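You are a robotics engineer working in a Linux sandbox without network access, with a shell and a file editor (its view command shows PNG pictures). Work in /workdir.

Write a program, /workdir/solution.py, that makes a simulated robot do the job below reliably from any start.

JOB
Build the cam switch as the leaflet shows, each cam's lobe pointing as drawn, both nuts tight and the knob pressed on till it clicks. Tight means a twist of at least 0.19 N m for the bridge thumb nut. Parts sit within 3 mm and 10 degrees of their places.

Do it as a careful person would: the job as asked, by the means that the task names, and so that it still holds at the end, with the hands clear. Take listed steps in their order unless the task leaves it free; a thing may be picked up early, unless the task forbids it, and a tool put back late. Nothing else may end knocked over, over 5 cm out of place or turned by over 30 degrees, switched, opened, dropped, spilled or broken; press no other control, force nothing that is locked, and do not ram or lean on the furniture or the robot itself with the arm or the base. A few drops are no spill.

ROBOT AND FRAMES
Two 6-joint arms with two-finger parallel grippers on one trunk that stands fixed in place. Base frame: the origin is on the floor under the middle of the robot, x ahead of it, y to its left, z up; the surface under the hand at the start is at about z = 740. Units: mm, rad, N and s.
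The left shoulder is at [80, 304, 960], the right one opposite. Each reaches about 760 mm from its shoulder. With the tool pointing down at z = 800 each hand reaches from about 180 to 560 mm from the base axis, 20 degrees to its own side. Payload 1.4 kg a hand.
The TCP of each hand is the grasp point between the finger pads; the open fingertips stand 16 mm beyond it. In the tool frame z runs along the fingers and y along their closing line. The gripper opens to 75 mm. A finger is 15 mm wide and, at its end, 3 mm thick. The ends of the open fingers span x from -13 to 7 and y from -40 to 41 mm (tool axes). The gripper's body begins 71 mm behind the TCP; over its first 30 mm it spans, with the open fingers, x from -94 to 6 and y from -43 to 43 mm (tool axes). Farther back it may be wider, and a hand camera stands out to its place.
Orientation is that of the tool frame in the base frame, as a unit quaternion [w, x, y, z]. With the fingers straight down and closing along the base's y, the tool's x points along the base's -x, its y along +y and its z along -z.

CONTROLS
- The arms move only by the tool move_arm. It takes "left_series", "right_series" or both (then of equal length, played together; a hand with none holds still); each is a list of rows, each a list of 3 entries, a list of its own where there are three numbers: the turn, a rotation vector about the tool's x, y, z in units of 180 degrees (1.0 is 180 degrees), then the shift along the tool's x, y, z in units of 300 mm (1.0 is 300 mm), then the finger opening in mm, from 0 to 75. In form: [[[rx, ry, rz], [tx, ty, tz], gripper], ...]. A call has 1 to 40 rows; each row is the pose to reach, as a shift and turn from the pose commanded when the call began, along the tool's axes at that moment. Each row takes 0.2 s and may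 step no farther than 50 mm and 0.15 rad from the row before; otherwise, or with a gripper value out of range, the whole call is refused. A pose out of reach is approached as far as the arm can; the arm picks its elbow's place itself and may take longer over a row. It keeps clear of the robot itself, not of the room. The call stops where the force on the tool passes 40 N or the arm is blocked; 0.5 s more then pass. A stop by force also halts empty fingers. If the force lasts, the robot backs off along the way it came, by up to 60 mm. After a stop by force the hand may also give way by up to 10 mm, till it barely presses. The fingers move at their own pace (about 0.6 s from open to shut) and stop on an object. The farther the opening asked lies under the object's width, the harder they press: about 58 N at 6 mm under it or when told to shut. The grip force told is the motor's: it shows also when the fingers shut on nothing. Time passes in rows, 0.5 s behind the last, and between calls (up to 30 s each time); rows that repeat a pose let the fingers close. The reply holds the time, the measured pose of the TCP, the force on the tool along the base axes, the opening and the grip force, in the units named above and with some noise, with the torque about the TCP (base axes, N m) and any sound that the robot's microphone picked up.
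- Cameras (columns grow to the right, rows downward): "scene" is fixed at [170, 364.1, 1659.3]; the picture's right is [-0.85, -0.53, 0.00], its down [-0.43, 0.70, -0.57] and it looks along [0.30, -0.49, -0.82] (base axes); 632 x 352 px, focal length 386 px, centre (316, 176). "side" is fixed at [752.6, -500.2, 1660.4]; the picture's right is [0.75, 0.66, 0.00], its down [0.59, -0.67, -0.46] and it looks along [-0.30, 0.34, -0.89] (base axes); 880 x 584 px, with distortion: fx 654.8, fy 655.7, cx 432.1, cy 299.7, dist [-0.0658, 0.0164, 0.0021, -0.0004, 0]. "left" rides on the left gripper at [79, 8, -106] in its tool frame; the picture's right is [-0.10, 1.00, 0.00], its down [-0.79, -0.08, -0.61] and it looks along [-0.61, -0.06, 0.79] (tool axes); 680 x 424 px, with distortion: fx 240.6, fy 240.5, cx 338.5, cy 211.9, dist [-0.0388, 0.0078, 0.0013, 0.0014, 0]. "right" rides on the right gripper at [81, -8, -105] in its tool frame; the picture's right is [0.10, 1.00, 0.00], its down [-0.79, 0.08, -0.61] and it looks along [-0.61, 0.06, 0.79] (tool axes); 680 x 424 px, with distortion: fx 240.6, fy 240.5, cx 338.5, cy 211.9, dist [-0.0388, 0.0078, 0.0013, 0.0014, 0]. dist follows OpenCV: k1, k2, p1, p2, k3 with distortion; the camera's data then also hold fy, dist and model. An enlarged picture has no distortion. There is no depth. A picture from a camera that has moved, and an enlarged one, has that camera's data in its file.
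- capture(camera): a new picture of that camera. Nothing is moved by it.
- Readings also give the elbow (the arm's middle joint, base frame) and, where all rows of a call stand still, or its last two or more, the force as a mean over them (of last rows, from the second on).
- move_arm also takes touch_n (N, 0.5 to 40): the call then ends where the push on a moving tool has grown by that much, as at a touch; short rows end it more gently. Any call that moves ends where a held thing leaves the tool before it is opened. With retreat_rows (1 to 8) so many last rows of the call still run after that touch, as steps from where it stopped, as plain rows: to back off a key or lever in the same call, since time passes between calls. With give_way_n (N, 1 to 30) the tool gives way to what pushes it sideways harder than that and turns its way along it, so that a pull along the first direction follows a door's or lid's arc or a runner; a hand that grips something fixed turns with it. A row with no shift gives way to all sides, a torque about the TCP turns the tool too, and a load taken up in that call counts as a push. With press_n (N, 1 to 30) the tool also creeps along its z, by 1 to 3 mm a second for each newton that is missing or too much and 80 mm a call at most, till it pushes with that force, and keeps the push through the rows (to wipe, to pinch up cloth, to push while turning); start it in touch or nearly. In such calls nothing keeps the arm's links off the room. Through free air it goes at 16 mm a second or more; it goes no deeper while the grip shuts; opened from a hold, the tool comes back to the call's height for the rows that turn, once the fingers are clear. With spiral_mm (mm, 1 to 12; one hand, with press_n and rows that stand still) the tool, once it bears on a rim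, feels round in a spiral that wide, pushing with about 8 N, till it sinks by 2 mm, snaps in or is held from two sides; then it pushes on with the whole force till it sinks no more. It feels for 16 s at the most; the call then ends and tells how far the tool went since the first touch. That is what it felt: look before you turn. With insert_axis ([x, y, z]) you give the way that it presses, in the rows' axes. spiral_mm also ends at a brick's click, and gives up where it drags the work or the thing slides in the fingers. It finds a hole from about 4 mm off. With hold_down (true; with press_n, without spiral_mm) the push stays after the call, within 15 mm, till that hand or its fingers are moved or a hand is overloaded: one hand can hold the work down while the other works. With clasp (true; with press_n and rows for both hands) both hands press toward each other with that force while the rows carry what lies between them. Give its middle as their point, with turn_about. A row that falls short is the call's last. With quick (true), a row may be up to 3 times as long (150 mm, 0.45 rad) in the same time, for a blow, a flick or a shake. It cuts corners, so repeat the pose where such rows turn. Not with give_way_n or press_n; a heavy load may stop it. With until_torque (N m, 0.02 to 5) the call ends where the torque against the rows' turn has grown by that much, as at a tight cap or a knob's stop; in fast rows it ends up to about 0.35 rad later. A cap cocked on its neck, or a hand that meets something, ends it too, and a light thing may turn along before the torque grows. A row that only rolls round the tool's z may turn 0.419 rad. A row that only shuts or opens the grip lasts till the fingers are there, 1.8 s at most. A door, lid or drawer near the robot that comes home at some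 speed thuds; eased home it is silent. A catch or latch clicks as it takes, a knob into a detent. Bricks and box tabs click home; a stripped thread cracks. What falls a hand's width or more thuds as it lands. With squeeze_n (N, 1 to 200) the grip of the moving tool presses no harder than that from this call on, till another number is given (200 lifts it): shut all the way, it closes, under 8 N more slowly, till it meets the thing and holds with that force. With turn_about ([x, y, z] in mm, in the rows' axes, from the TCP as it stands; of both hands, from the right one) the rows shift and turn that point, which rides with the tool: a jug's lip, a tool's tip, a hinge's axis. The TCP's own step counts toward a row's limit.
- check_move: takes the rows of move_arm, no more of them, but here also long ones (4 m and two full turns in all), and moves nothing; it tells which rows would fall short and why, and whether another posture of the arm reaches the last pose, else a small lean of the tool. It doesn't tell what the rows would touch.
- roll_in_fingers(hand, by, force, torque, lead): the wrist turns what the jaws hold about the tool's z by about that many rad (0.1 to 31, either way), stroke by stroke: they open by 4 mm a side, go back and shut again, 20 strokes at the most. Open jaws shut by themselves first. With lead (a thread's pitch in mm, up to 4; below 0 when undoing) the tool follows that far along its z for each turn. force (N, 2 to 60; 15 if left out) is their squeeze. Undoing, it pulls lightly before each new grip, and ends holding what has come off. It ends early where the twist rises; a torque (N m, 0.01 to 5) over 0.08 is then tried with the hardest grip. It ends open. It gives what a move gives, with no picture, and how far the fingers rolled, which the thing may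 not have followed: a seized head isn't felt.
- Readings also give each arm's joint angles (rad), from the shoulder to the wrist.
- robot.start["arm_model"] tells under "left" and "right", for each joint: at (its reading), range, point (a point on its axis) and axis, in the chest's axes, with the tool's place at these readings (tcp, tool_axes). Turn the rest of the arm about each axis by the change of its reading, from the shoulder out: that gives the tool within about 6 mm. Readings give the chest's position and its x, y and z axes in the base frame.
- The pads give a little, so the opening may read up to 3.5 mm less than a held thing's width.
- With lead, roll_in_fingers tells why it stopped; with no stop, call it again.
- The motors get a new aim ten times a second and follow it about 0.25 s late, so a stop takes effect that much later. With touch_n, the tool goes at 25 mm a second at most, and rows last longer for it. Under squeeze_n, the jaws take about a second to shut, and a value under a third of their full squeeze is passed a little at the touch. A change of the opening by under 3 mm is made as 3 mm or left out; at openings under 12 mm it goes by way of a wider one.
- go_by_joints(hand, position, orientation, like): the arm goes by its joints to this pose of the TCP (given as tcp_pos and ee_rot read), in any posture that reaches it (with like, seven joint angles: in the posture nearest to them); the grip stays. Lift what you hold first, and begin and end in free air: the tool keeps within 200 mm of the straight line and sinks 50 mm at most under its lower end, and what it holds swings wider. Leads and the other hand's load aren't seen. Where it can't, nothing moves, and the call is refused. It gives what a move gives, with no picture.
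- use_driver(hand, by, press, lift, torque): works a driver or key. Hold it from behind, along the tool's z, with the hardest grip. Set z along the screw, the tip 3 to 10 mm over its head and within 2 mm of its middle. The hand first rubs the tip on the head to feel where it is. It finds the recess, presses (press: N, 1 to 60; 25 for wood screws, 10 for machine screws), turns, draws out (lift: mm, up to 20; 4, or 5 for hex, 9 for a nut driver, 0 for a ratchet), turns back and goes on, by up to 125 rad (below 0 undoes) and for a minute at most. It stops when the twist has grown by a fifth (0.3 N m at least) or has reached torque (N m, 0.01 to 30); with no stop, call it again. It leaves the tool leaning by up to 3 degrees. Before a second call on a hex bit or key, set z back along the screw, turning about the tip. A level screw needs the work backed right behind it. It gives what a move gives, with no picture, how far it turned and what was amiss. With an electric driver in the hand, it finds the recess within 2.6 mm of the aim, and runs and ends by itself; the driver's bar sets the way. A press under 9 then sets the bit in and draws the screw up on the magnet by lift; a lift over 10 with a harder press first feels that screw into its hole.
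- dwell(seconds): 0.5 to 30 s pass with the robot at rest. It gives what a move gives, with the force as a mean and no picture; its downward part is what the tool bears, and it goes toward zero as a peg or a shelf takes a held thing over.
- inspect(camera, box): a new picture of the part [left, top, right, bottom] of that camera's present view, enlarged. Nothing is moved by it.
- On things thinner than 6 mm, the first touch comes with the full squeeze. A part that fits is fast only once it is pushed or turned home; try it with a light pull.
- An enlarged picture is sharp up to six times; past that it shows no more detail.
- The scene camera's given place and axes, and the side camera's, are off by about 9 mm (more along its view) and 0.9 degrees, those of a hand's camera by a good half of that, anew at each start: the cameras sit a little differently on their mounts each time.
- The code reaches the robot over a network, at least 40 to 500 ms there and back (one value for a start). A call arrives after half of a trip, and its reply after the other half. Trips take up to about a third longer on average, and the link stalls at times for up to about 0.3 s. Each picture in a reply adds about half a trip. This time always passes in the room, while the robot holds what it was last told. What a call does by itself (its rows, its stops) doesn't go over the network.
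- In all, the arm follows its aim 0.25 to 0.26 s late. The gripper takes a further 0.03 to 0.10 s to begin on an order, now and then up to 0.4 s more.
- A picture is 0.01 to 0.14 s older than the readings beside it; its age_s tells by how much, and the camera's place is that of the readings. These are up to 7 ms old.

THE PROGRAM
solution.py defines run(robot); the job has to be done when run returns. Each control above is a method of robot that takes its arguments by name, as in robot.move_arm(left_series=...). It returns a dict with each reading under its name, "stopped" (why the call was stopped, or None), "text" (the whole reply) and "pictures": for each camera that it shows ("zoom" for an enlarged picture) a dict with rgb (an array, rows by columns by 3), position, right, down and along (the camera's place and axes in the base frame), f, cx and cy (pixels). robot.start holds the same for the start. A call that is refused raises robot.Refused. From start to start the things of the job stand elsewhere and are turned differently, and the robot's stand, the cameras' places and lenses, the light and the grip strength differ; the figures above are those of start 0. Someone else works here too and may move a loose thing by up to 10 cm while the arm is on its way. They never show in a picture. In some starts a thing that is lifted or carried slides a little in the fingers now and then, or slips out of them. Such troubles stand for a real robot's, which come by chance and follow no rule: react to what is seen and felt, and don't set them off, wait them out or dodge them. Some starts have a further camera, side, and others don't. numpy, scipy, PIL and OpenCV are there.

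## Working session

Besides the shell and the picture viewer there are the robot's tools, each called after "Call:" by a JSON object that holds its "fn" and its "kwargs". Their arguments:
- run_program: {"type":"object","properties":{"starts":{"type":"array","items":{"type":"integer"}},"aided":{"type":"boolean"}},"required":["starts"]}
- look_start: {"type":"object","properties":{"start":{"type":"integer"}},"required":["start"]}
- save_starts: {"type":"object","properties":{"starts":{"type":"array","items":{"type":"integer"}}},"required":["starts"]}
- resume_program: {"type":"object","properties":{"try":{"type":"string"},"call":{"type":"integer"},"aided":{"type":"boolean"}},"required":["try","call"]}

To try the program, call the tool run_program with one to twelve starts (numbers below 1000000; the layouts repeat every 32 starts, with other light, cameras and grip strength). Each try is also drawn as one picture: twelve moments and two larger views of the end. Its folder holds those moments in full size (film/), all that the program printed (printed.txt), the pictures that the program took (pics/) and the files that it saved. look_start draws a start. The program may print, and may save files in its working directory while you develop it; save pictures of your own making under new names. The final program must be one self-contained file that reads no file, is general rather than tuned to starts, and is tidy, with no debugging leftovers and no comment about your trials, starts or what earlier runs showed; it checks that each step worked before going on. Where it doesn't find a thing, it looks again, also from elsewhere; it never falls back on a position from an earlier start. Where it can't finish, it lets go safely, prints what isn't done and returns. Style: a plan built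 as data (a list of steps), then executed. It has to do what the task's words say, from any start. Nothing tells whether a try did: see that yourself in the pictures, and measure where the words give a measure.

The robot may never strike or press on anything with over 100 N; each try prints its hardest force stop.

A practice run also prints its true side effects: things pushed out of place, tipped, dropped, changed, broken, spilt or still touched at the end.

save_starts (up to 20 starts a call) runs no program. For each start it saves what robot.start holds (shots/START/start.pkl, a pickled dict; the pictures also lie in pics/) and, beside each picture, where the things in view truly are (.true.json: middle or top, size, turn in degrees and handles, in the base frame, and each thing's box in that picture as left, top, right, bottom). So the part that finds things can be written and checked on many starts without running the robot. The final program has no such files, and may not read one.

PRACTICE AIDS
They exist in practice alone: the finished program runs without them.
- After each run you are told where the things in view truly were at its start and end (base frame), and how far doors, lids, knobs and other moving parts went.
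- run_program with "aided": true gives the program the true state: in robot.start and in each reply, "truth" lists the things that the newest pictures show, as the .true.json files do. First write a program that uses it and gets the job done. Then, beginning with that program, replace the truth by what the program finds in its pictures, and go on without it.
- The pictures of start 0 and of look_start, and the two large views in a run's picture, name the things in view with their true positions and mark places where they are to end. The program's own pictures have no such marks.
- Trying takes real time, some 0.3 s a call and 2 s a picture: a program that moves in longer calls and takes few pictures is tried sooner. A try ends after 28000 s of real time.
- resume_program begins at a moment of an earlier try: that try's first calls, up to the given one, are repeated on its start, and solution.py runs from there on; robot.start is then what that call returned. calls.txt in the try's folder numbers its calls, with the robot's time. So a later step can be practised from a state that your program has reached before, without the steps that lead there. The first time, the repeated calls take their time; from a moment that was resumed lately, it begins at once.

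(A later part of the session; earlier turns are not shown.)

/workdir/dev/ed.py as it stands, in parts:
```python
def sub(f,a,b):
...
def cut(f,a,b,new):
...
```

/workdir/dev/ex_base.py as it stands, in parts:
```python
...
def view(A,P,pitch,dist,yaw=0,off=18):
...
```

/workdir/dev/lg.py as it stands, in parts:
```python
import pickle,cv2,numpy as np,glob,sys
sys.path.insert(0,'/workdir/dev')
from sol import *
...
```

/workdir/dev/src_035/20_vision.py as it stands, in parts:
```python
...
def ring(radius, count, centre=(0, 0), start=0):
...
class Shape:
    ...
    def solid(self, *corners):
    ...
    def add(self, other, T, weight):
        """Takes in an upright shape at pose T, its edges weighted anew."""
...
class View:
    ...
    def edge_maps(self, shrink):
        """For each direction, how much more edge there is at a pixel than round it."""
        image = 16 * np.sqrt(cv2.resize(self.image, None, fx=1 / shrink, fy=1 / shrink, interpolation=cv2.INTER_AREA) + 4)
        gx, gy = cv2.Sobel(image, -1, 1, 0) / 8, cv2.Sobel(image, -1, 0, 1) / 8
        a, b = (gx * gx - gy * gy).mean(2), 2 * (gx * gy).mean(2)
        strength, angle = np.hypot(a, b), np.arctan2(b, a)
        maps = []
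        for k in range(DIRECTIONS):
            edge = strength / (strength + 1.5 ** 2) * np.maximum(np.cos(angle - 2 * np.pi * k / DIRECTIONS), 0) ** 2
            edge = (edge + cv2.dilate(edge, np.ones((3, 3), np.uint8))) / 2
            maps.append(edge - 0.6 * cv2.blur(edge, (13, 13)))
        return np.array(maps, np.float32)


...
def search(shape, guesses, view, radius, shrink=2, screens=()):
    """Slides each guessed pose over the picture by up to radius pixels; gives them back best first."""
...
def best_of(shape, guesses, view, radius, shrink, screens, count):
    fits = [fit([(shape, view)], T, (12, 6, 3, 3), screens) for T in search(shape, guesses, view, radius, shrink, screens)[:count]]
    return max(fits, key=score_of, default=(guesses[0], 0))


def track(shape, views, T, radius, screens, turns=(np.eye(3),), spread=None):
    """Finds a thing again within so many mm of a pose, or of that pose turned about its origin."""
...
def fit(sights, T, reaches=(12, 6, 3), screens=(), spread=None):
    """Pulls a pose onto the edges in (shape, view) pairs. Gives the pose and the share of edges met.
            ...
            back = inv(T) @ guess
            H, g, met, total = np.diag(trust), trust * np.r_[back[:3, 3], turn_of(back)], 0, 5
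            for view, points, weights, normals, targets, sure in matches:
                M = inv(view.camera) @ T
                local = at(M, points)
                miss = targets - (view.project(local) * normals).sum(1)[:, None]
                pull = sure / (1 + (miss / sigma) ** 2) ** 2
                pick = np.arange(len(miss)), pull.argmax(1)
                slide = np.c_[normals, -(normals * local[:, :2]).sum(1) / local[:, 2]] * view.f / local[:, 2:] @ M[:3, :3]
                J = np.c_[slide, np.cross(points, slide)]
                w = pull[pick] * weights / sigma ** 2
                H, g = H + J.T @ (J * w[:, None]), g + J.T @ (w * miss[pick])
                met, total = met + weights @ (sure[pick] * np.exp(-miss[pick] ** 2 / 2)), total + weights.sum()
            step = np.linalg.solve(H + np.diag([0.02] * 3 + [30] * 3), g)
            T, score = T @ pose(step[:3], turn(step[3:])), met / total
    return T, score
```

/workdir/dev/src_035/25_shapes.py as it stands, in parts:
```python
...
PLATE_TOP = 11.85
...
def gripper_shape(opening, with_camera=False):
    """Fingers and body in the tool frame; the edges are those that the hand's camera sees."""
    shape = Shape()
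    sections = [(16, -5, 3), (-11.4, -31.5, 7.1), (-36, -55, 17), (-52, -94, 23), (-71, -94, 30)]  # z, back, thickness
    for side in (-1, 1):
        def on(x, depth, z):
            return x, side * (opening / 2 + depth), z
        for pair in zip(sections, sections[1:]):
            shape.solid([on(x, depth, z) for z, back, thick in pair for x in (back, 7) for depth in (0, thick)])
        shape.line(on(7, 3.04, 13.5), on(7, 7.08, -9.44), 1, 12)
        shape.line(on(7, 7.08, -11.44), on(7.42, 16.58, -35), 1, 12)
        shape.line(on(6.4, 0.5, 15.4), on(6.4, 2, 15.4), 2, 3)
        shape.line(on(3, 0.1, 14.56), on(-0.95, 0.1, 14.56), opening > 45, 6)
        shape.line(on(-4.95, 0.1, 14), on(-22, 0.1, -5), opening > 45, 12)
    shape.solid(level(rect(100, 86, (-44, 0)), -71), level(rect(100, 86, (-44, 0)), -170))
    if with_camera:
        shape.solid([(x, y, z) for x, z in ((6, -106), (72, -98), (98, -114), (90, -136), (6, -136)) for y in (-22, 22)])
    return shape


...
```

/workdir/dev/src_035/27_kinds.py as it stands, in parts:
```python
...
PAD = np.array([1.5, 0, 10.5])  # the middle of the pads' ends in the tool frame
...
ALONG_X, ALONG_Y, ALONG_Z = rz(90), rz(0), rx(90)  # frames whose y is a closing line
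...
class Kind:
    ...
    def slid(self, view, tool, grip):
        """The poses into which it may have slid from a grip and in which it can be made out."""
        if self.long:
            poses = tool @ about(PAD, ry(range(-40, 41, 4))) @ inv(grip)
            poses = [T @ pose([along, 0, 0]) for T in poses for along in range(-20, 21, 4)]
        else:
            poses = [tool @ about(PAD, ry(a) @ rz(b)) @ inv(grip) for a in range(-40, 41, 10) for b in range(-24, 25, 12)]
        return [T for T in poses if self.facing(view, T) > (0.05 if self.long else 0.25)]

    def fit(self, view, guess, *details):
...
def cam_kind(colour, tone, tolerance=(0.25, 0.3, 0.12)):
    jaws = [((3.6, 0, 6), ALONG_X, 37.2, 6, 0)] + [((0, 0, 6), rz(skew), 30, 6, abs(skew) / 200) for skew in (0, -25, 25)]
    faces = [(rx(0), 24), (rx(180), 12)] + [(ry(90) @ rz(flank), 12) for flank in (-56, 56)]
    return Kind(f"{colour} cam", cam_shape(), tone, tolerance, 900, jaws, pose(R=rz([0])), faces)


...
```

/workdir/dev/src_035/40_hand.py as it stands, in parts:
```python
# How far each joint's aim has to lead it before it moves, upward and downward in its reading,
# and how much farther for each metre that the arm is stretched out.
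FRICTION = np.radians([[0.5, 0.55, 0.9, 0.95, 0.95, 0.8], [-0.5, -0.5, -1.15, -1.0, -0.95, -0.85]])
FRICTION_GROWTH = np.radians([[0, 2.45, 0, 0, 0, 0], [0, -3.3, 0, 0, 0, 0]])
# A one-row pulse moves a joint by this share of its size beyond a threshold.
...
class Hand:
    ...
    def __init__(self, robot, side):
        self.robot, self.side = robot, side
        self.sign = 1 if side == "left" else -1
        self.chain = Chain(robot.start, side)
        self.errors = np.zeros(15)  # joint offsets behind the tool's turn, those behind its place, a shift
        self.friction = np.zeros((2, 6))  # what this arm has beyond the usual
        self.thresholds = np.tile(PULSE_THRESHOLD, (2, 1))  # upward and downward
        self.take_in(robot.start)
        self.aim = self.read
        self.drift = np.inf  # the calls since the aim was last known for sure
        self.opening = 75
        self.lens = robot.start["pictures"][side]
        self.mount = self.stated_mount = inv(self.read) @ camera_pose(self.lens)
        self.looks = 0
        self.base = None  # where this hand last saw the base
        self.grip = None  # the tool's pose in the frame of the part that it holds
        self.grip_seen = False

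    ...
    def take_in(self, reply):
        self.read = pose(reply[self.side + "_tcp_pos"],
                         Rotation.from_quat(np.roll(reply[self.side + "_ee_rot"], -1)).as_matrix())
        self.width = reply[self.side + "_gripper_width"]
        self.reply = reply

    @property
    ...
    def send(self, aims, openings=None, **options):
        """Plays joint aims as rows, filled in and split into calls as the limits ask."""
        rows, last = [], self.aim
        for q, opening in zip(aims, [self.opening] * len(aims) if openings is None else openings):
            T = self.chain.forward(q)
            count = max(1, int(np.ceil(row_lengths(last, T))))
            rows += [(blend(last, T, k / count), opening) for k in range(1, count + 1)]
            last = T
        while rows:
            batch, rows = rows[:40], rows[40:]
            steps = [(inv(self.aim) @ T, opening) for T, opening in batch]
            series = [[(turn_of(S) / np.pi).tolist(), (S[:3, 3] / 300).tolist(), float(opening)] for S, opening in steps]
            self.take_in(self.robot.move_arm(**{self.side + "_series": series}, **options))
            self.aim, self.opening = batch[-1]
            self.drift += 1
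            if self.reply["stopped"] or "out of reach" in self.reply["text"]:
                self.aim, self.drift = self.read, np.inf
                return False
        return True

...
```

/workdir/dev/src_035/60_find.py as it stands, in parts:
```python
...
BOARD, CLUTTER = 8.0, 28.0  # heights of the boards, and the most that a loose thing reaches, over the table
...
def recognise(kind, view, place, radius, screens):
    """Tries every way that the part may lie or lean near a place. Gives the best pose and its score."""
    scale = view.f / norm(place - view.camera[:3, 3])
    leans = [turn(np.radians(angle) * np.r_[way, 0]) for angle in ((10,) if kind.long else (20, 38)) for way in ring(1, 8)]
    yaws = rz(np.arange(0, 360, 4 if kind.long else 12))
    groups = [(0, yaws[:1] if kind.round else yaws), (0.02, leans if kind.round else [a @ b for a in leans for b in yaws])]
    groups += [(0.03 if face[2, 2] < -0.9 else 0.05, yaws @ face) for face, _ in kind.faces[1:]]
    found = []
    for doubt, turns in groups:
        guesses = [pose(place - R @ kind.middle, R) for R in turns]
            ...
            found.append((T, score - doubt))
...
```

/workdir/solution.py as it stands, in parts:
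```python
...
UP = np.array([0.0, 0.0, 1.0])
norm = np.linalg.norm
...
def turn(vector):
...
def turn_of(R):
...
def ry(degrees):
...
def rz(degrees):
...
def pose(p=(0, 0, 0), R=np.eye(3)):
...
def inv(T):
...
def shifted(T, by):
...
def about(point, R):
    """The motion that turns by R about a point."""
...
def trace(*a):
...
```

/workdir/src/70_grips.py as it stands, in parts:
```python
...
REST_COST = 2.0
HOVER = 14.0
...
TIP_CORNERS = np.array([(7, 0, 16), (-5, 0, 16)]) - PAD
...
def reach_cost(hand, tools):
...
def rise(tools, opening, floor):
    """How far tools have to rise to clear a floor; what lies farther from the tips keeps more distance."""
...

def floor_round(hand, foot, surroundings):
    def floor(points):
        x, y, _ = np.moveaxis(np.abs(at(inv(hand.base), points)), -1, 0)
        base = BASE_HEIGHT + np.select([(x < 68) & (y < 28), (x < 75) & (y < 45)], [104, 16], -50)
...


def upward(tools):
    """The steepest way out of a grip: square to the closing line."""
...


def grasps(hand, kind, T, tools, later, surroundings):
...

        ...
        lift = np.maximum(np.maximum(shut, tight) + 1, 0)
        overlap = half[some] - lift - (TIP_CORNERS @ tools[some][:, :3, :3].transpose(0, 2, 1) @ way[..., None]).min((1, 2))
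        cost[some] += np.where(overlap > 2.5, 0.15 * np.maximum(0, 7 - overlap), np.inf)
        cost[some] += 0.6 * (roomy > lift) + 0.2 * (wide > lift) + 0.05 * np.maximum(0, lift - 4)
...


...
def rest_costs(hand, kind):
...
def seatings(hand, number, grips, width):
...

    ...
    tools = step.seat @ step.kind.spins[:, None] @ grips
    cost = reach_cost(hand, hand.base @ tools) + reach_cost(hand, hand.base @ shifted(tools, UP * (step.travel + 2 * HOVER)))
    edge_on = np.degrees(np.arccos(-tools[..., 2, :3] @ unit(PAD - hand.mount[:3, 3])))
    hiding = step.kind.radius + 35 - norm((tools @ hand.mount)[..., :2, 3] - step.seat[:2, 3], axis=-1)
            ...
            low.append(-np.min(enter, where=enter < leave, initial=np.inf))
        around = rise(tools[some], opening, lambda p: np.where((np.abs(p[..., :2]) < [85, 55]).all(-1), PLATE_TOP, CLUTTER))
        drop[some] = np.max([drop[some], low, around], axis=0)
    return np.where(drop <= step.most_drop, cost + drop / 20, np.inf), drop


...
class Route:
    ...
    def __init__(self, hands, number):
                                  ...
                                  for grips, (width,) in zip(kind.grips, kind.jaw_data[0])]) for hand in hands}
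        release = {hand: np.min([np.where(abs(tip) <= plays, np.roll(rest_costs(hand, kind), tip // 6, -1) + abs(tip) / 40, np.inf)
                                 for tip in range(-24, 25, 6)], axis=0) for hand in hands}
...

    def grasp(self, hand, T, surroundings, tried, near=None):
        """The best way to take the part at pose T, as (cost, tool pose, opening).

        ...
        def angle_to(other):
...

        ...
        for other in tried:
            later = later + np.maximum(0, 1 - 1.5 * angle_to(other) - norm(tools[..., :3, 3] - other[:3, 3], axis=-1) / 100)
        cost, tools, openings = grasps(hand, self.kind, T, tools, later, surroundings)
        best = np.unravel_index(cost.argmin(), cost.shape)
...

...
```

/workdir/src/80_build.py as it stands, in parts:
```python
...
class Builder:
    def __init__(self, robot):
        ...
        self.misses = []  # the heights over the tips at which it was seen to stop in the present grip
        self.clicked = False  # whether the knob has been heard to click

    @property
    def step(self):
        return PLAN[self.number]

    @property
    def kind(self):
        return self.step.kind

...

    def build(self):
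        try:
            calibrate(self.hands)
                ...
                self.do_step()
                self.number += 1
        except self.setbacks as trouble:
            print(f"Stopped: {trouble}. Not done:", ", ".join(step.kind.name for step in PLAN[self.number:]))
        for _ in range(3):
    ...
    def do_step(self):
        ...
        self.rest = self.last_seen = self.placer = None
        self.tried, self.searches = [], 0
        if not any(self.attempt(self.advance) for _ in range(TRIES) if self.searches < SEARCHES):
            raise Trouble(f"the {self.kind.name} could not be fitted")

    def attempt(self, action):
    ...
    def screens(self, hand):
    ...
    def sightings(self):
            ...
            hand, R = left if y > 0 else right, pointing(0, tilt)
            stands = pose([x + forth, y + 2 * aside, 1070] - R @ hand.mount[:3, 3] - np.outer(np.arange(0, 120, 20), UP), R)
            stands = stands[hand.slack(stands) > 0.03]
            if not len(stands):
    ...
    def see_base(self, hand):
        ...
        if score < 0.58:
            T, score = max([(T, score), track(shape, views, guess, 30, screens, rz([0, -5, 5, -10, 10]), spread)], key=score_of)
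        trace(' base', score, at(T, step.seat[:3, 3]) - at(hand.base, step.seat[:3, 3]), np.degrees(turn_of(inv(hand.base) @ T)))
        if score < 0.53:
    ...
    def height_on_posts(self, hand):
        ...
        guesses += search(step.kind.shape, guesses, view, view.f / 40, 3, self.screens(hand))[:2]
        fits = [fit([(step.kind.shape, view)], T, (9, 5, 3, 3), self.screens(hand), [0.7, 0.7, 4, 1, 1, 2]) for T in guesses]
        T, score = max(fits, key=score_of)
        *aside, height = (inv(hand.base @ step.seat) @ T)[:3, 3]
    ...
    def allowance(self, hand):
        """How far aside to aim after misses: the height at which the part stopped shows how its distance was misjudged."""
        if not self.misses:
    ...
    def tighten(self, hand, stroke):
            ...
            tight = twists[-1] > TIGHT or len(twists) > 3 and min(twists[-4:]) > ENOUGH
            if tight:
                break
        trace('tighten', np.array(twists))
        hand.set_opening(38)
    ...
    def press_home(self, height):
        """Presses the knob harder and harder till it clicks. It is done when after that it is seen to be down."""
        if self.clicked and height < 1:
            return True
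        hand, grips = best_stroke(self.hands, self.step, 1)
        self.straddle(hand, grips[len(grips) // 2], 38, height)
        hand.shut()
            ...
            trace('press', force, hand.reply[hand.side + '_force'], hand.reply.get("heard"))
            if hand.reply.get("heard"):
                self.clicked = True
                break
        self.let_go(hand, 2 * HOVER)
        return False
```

```bash
cd /workdir/dev; cat > /tmp/e.py <<'E'
import sys; sys.path.insert(0,'/workdir/dev')
from ed import *
sub('20_vision.py','''        image = 16 * np.sqrt(cv2.resize(self.image, None, fx=1 / shrink, fy=1 / shrink, interpolation=cv2.INTER_AREA) + 4)
''','''        small = cv2.resize(self.image, None, fx=1 / shrink, fy=1 / shrink, interpolation=cv2.INTER_AREA)
        image = 16 * np.sqrt(small + 4)
''')
sub('20_vision.py','''    fits = [fit([(shape, view)], T, (12, 6, 3, 3), screens) for T in search(shape, guesses, view, radius, shrink, screens)[:count]]
''','''    likely = search(shape, guesses, view, radius, shrink, screens)[:count]
    fits = [fit([(shape, view)], T, (12, 6, 3, 3), screens) for T in likely]
''')
sub('20_vision.py','''                slide = np.c_[normals, -(normals * local[:, :2]).sum(1) / local[:, 2]] * view.f / local[:, 2:] @ M[:3, :3]
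''','''                in_depth = -(normals * local[:, :2]).sum(1) / local[:, 2]
                slide = np.c_[normals, in_depth] * view.f / local[:, 2:] @ M[:3, :3]
''')
sub('25_shapes.py','''        shape.solid([(x, y, z) for x, z in ((6, -106), (72, -98), (98, -114), (90, -136), (6, -136)) for y in (-22, 22)])
''','''        profile = (6, -106), (72, -98), (98, -114), (90, -136), (6, -136)
        shape.solid([(x, y, z) for x, z in profile for y in (-22, 22)])
''')
sub('27_kinds.py','''            poses = [tool @ about(PAD, ry(a) @ rz(b)) @ inv(grip) for a in range(-40, 41, 10) for b in range(-24, 25, 12)]
''','''            poses = [tool @ about(PAD, ry(a) @ rz(b)) @ inv(grip)
                     for a in range(-40, 41, 10) for b in range(-24, 25, 12)]
''')
sub('27_kinds.py','''    jaws = [((3.6, 0, 6), ALONG_X, 37.2, 6, 0)] + [((0, 0, 6), rz(skew), 30, 6, abs(skew) / 200) for skew in (0, -25, 25)]
''','''    jaws = [((3.6, 0, 6), ALONG_X, 37.2, 6, 0)]
    jaws += [((0, 0, 6), rz(skew), 30, 6, abs(skew) / 200) for skew in (0, -25, 25)]
''')
sub('40_hand.py','''            series = [[(turn_of(S) / np.pi).tolist(), (S[:3, 3] / 300).tolist(), float(opening)] for S, opening in steps]
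''','''            series = [[(turn_of(S) / np.pi).tolist(), (S[:3, 3] / 300).tolist(), float(opening)]
                      for S, opening in steps]
''')
sub('60_find.py','''    leans = [turn(np.radians(angle) * np.r_[way, 0]) for angle in ((10,) if kind.long else (20, 38)) for way in ring(1, 8)]
''','''    angles = np.radians([10] if kind.long else [20, 38])
    leans = [turn(angle * np.r_[way, 0]) for angle in angles for way in ring(1, 8)]
''')
sub('60_find.py','''    groups = [(0, yaws[:1] if kind.round else yaws), (0.02, leans if kind.round else [a @ b for a in leans for b in yaws])]
''','''    headings = yaws[:1] if kind.round else yaws
    groups = [(0, headings), (0.02, [a @ b for a in leans for b in headings])]  # (doubt, turns)
''')
sub('70_grips.py','''        overlap = half[some] - lift - (TIP_CORNERS @ tools[some][:, :3, :3].transpose(0, 2, 1) @ way[..., None]).min((1, 2))
''','''        tips = TIP_CORNERS @ tools[some][:, :3, :3].transpose(0, 2, 1) @ way[..., None]
        overlap = half[some] - lift - tips.min((1, 2))
''')
sub('70_grips.py','''    cost = reach_cost(hand, hand.base @ tools) + reach_cost(hand, hand.base @ shifted(tools, UP * (step.travel + 2 * HOVER)))
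''','''    cost = sum(reach_cost(hand, hand.base @ shifted(tools, UP * height)) for height in (0, step.travel + 2 * HOVER))
''')
sub('70_grips.py','''        around = rise(tools[some], opening, lambda p: np.where((np.abs(p[..., :2]) < [85, 55]).all(-1), PLATE_TOP, CLUTTER))
        drop[some] = np.max([drop[some], low, around], axis=0)
''','''        drop[some] = np.max([drop[some], low, rise(tools[some], opening, floor_at_base)], axis=0)
''')
sub('70_grips.py','''def upward(tools):''','''def floor_at_base(points):
    """The same in the base's frame, with the posts left out."""
    return np.where((np.abs(points[..., :2]) < [85, 55]).all(-1), PLATE_TOP, CLUTTER)


def upward(tools):''')
sub('70_grips.py','''def floor_round(hand, foot, surroundings):
''','''def floor_round(hand, foot, surroundings):
    """The height to keep over, as a function of the place, near a part that has its foot there."""
''')
cut('70_grips.py','''        release = {hand: np.min(''','''    def grasp(self''','''        release = {hand: np.min([np.where(abs(tip) <= plays, np.roll(rest_costs(hand, kind), tip // 6, -1), np.inf)
                                 + abs(tip) / 40 for tip in range(-24, 25, 6)], axis=0) for hand in hands}
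        self.left = {hand: seated[hand][kind.held_as] for hand in hands}
        for _ in range(4):
            onward = [(rest_costs(hand, kind) + self.left[hand]).min((1, 2)) for hand in hands]
            self.from_rest = REST_COST + np.min(onward, axis=0)
            for hand in hands:
                by_rest = (release[hand] + self.from_rest[:, None, None]).min(0)
                self.left[hand] = np.minimum(seated[hand], by_rest)[kind.held_as]

''')
sub('70_grips.py','''            later = later + np.maximum(0, 1 - 1.5 * angle_to(other) - norm(tools[..., :3, 3] - other[:3, 3], axis=-1) / 100)
''','''            apart = norm(tools[..., :3, 3] - other[:3, 3], axis=-1)
            later = later + np.maximum(0, 1 - 1.5 * angle_to(other) - apart / 100)
''')
sub('80_build.py','''            stands = pose([x + forth, y + 2 * aside, 1070] - R @ hand.mount[:3, 3] - np.outer(np.arange(0, 120, 20), UP), R)
''','''            eyes = [x + forth, y + 2 * aside, 1070] - np.outer(np.arange(0, 120, 20), UP)
            stands = pose(eyes - R @ hand.mount[:3, 3], R)
''')
sub('80_build.py','''            T, score = max([(T, score), track(shape, views, guess, 30, screens, rz([0, -5, 5, -10, 10]), spread)], key=score_of)
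''','''            wider = track(shape, views, guess, 30, screens, rz([0, -5, 5, -10, 10]), spread)
            T, score = max([(T, score), wider], key=score_of)
''')
sub('80_build.py','''        fits = [fit([(step.kind.shape, view)], T, (9, 5, 3, 3), self.screens(hand), [0.7, 0.7, 4, 1, 1, 2]) for T in guesses]
''','''        spread = [0.7, 0.7, 4, 1, 1, 2]
        fits = [fit([(step.kind.shape, view)], T, (9, 5, 3, 3), self.screens(hand), spread) for T in guesses]
''')
sub('80_build.py','''"""How far aside to aim after misses: the height at which the part stopped shows how its distance was misjudged."""''',
'''"""How far aside to aim after misses: the height that the part stopped at shows how far it was misjudged."""''')
# sounds
sub('40_hand.py','''        self.take_in(robot.start)
''','''        self.sounds = ""  # what has been heard during its moves
        self.take_in(robot.start)
''')
sub('40_hand.py','''        self.reply = reply
''','''        self.sounds += str(reply.get("heard") or "")
        self.reply = reply
''')
sub('80_build.py','''        self.clicked = False  # whether the knob has been heard to click
''','')
sub('80_build.py','''    def build(self):
''','''    @property
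    def clicked(self):
        return any(sound in hand.sounds for hand in self.hands for sound in ("snap", "click"))

    def build(self):
''')
sub('80_build.py','''        self.tried, self.searches = [], 0
''','''        self.tried, self.searches = [], 0
        for hand in self.hands:
            hand.sounds = ""
''')
sub('80_build.py','''            if hand.reply.get("heard"):
                self.clicked = True
                break
''','''            if self.clicked:
                break
''')
sub('80_build.py','''        if self.clicked and height < 1:
            return True
''','''        if self.clicked and height < 1:
            print("The knob has clicked home.")
            return True
''')
sub('80_build.py','''            if tight:
                break
        trace('tighten\'''','''            if tight:
                print(f"The {self.kind.name} holds against {twists[-1]:.2f} N m.")
                break
        trace('tighten\'''')
sub('80_build.py','''                self.number += 1
''','''                self.number += 1
            print("The cam switch is built.")
''')
E
python3 /tmp/e.py; cd ..; awk 'length>120 && !/^ *trace\(/ {print FILENAME":"FNR": "$0}' src/*.py
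cat > dev/final.py <<'E'
import glob,re,ast,builtins
parts=[]
for f in sorted(glob.glob('/workdir/src/*.py')):
    parts.append(''.join(l for l in open(f) if not re.match(r'\s*trace\(',l)).strip('\n'))
s='\n\n\n'.join(parts)+'\n'
s=s.replace('\n\n\n# How far each joint','\n\n\n# How far each joint')
t=ast.parse(s); assert 'trace' not in s
open('/workdir/solution.py','w').write(s)
# unused names
loads={n.id for n in ast.walk(t) if isinstance(n,ast.Name) and isinstance(n.ctx,ast.Load)}|{n.attr for n in ast.walk(t) if isinstance(n,ast.Attribute) and isinstance(n.ctx,ast.Load)}
defs=set()
for n in ast.walk(t):
    if isinstance(n,(ast.FunctionDef,ast.ClassDef)): defs.add(n.name)
    if isinstance(n,ast.Name) and isinstance(n.ctx,ast.Store): defs.add(n.id)
    if isinstance(n,ast.Attribute) and isinstance(n.ctx,ast.Store): defs.add(n.attr)
    if isinstance(n,ast.alias): defs.add(n.asname or n.name)
print('unused',sorted(defs-loads))
for f in ast.walk(t):
    if isinstance(f,ast.FunctionDef):
        L={n.id for n in ast.walk(f) if isinstance(n,ast.Name) and isinstance(n.ctx,ast.Load)}
        S={n.id for n in ast.walk(f) if isinstance(n,ast.Name) and isinstance(n.ctx,ast.Store)}|{a.arg for a in f.args.args}
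        if S-L-{'_','self'}: print(f.name,'unused local',S-L-{'_','self'})
args={a.arg for n in ast.walk(t) if isinstance(n,ast.arguments) for a in n.args+n.kwonlyargs+[x for x in (n.vararg,n.kwarg) if x]}|{h.name for h in ast.walk(t) if isinstance(h,ast.ExceptHandler)}
print('undefined',{n.id for n in ast.walk(t) if isinstance(n,ast.Name)}-defs-args-set(dir(builtins)))
print(len(s.splitlines()),'lines, longest',max(map(len,s.splitlines())))
E
python3 dev/final.py; cd /workdir; python3 -c "import solution; print(len(solution.PLAN))"; rm -rf __pycache__
```

```text
unused ['_']
undefined set()
1891 lines, longest 120
16
```

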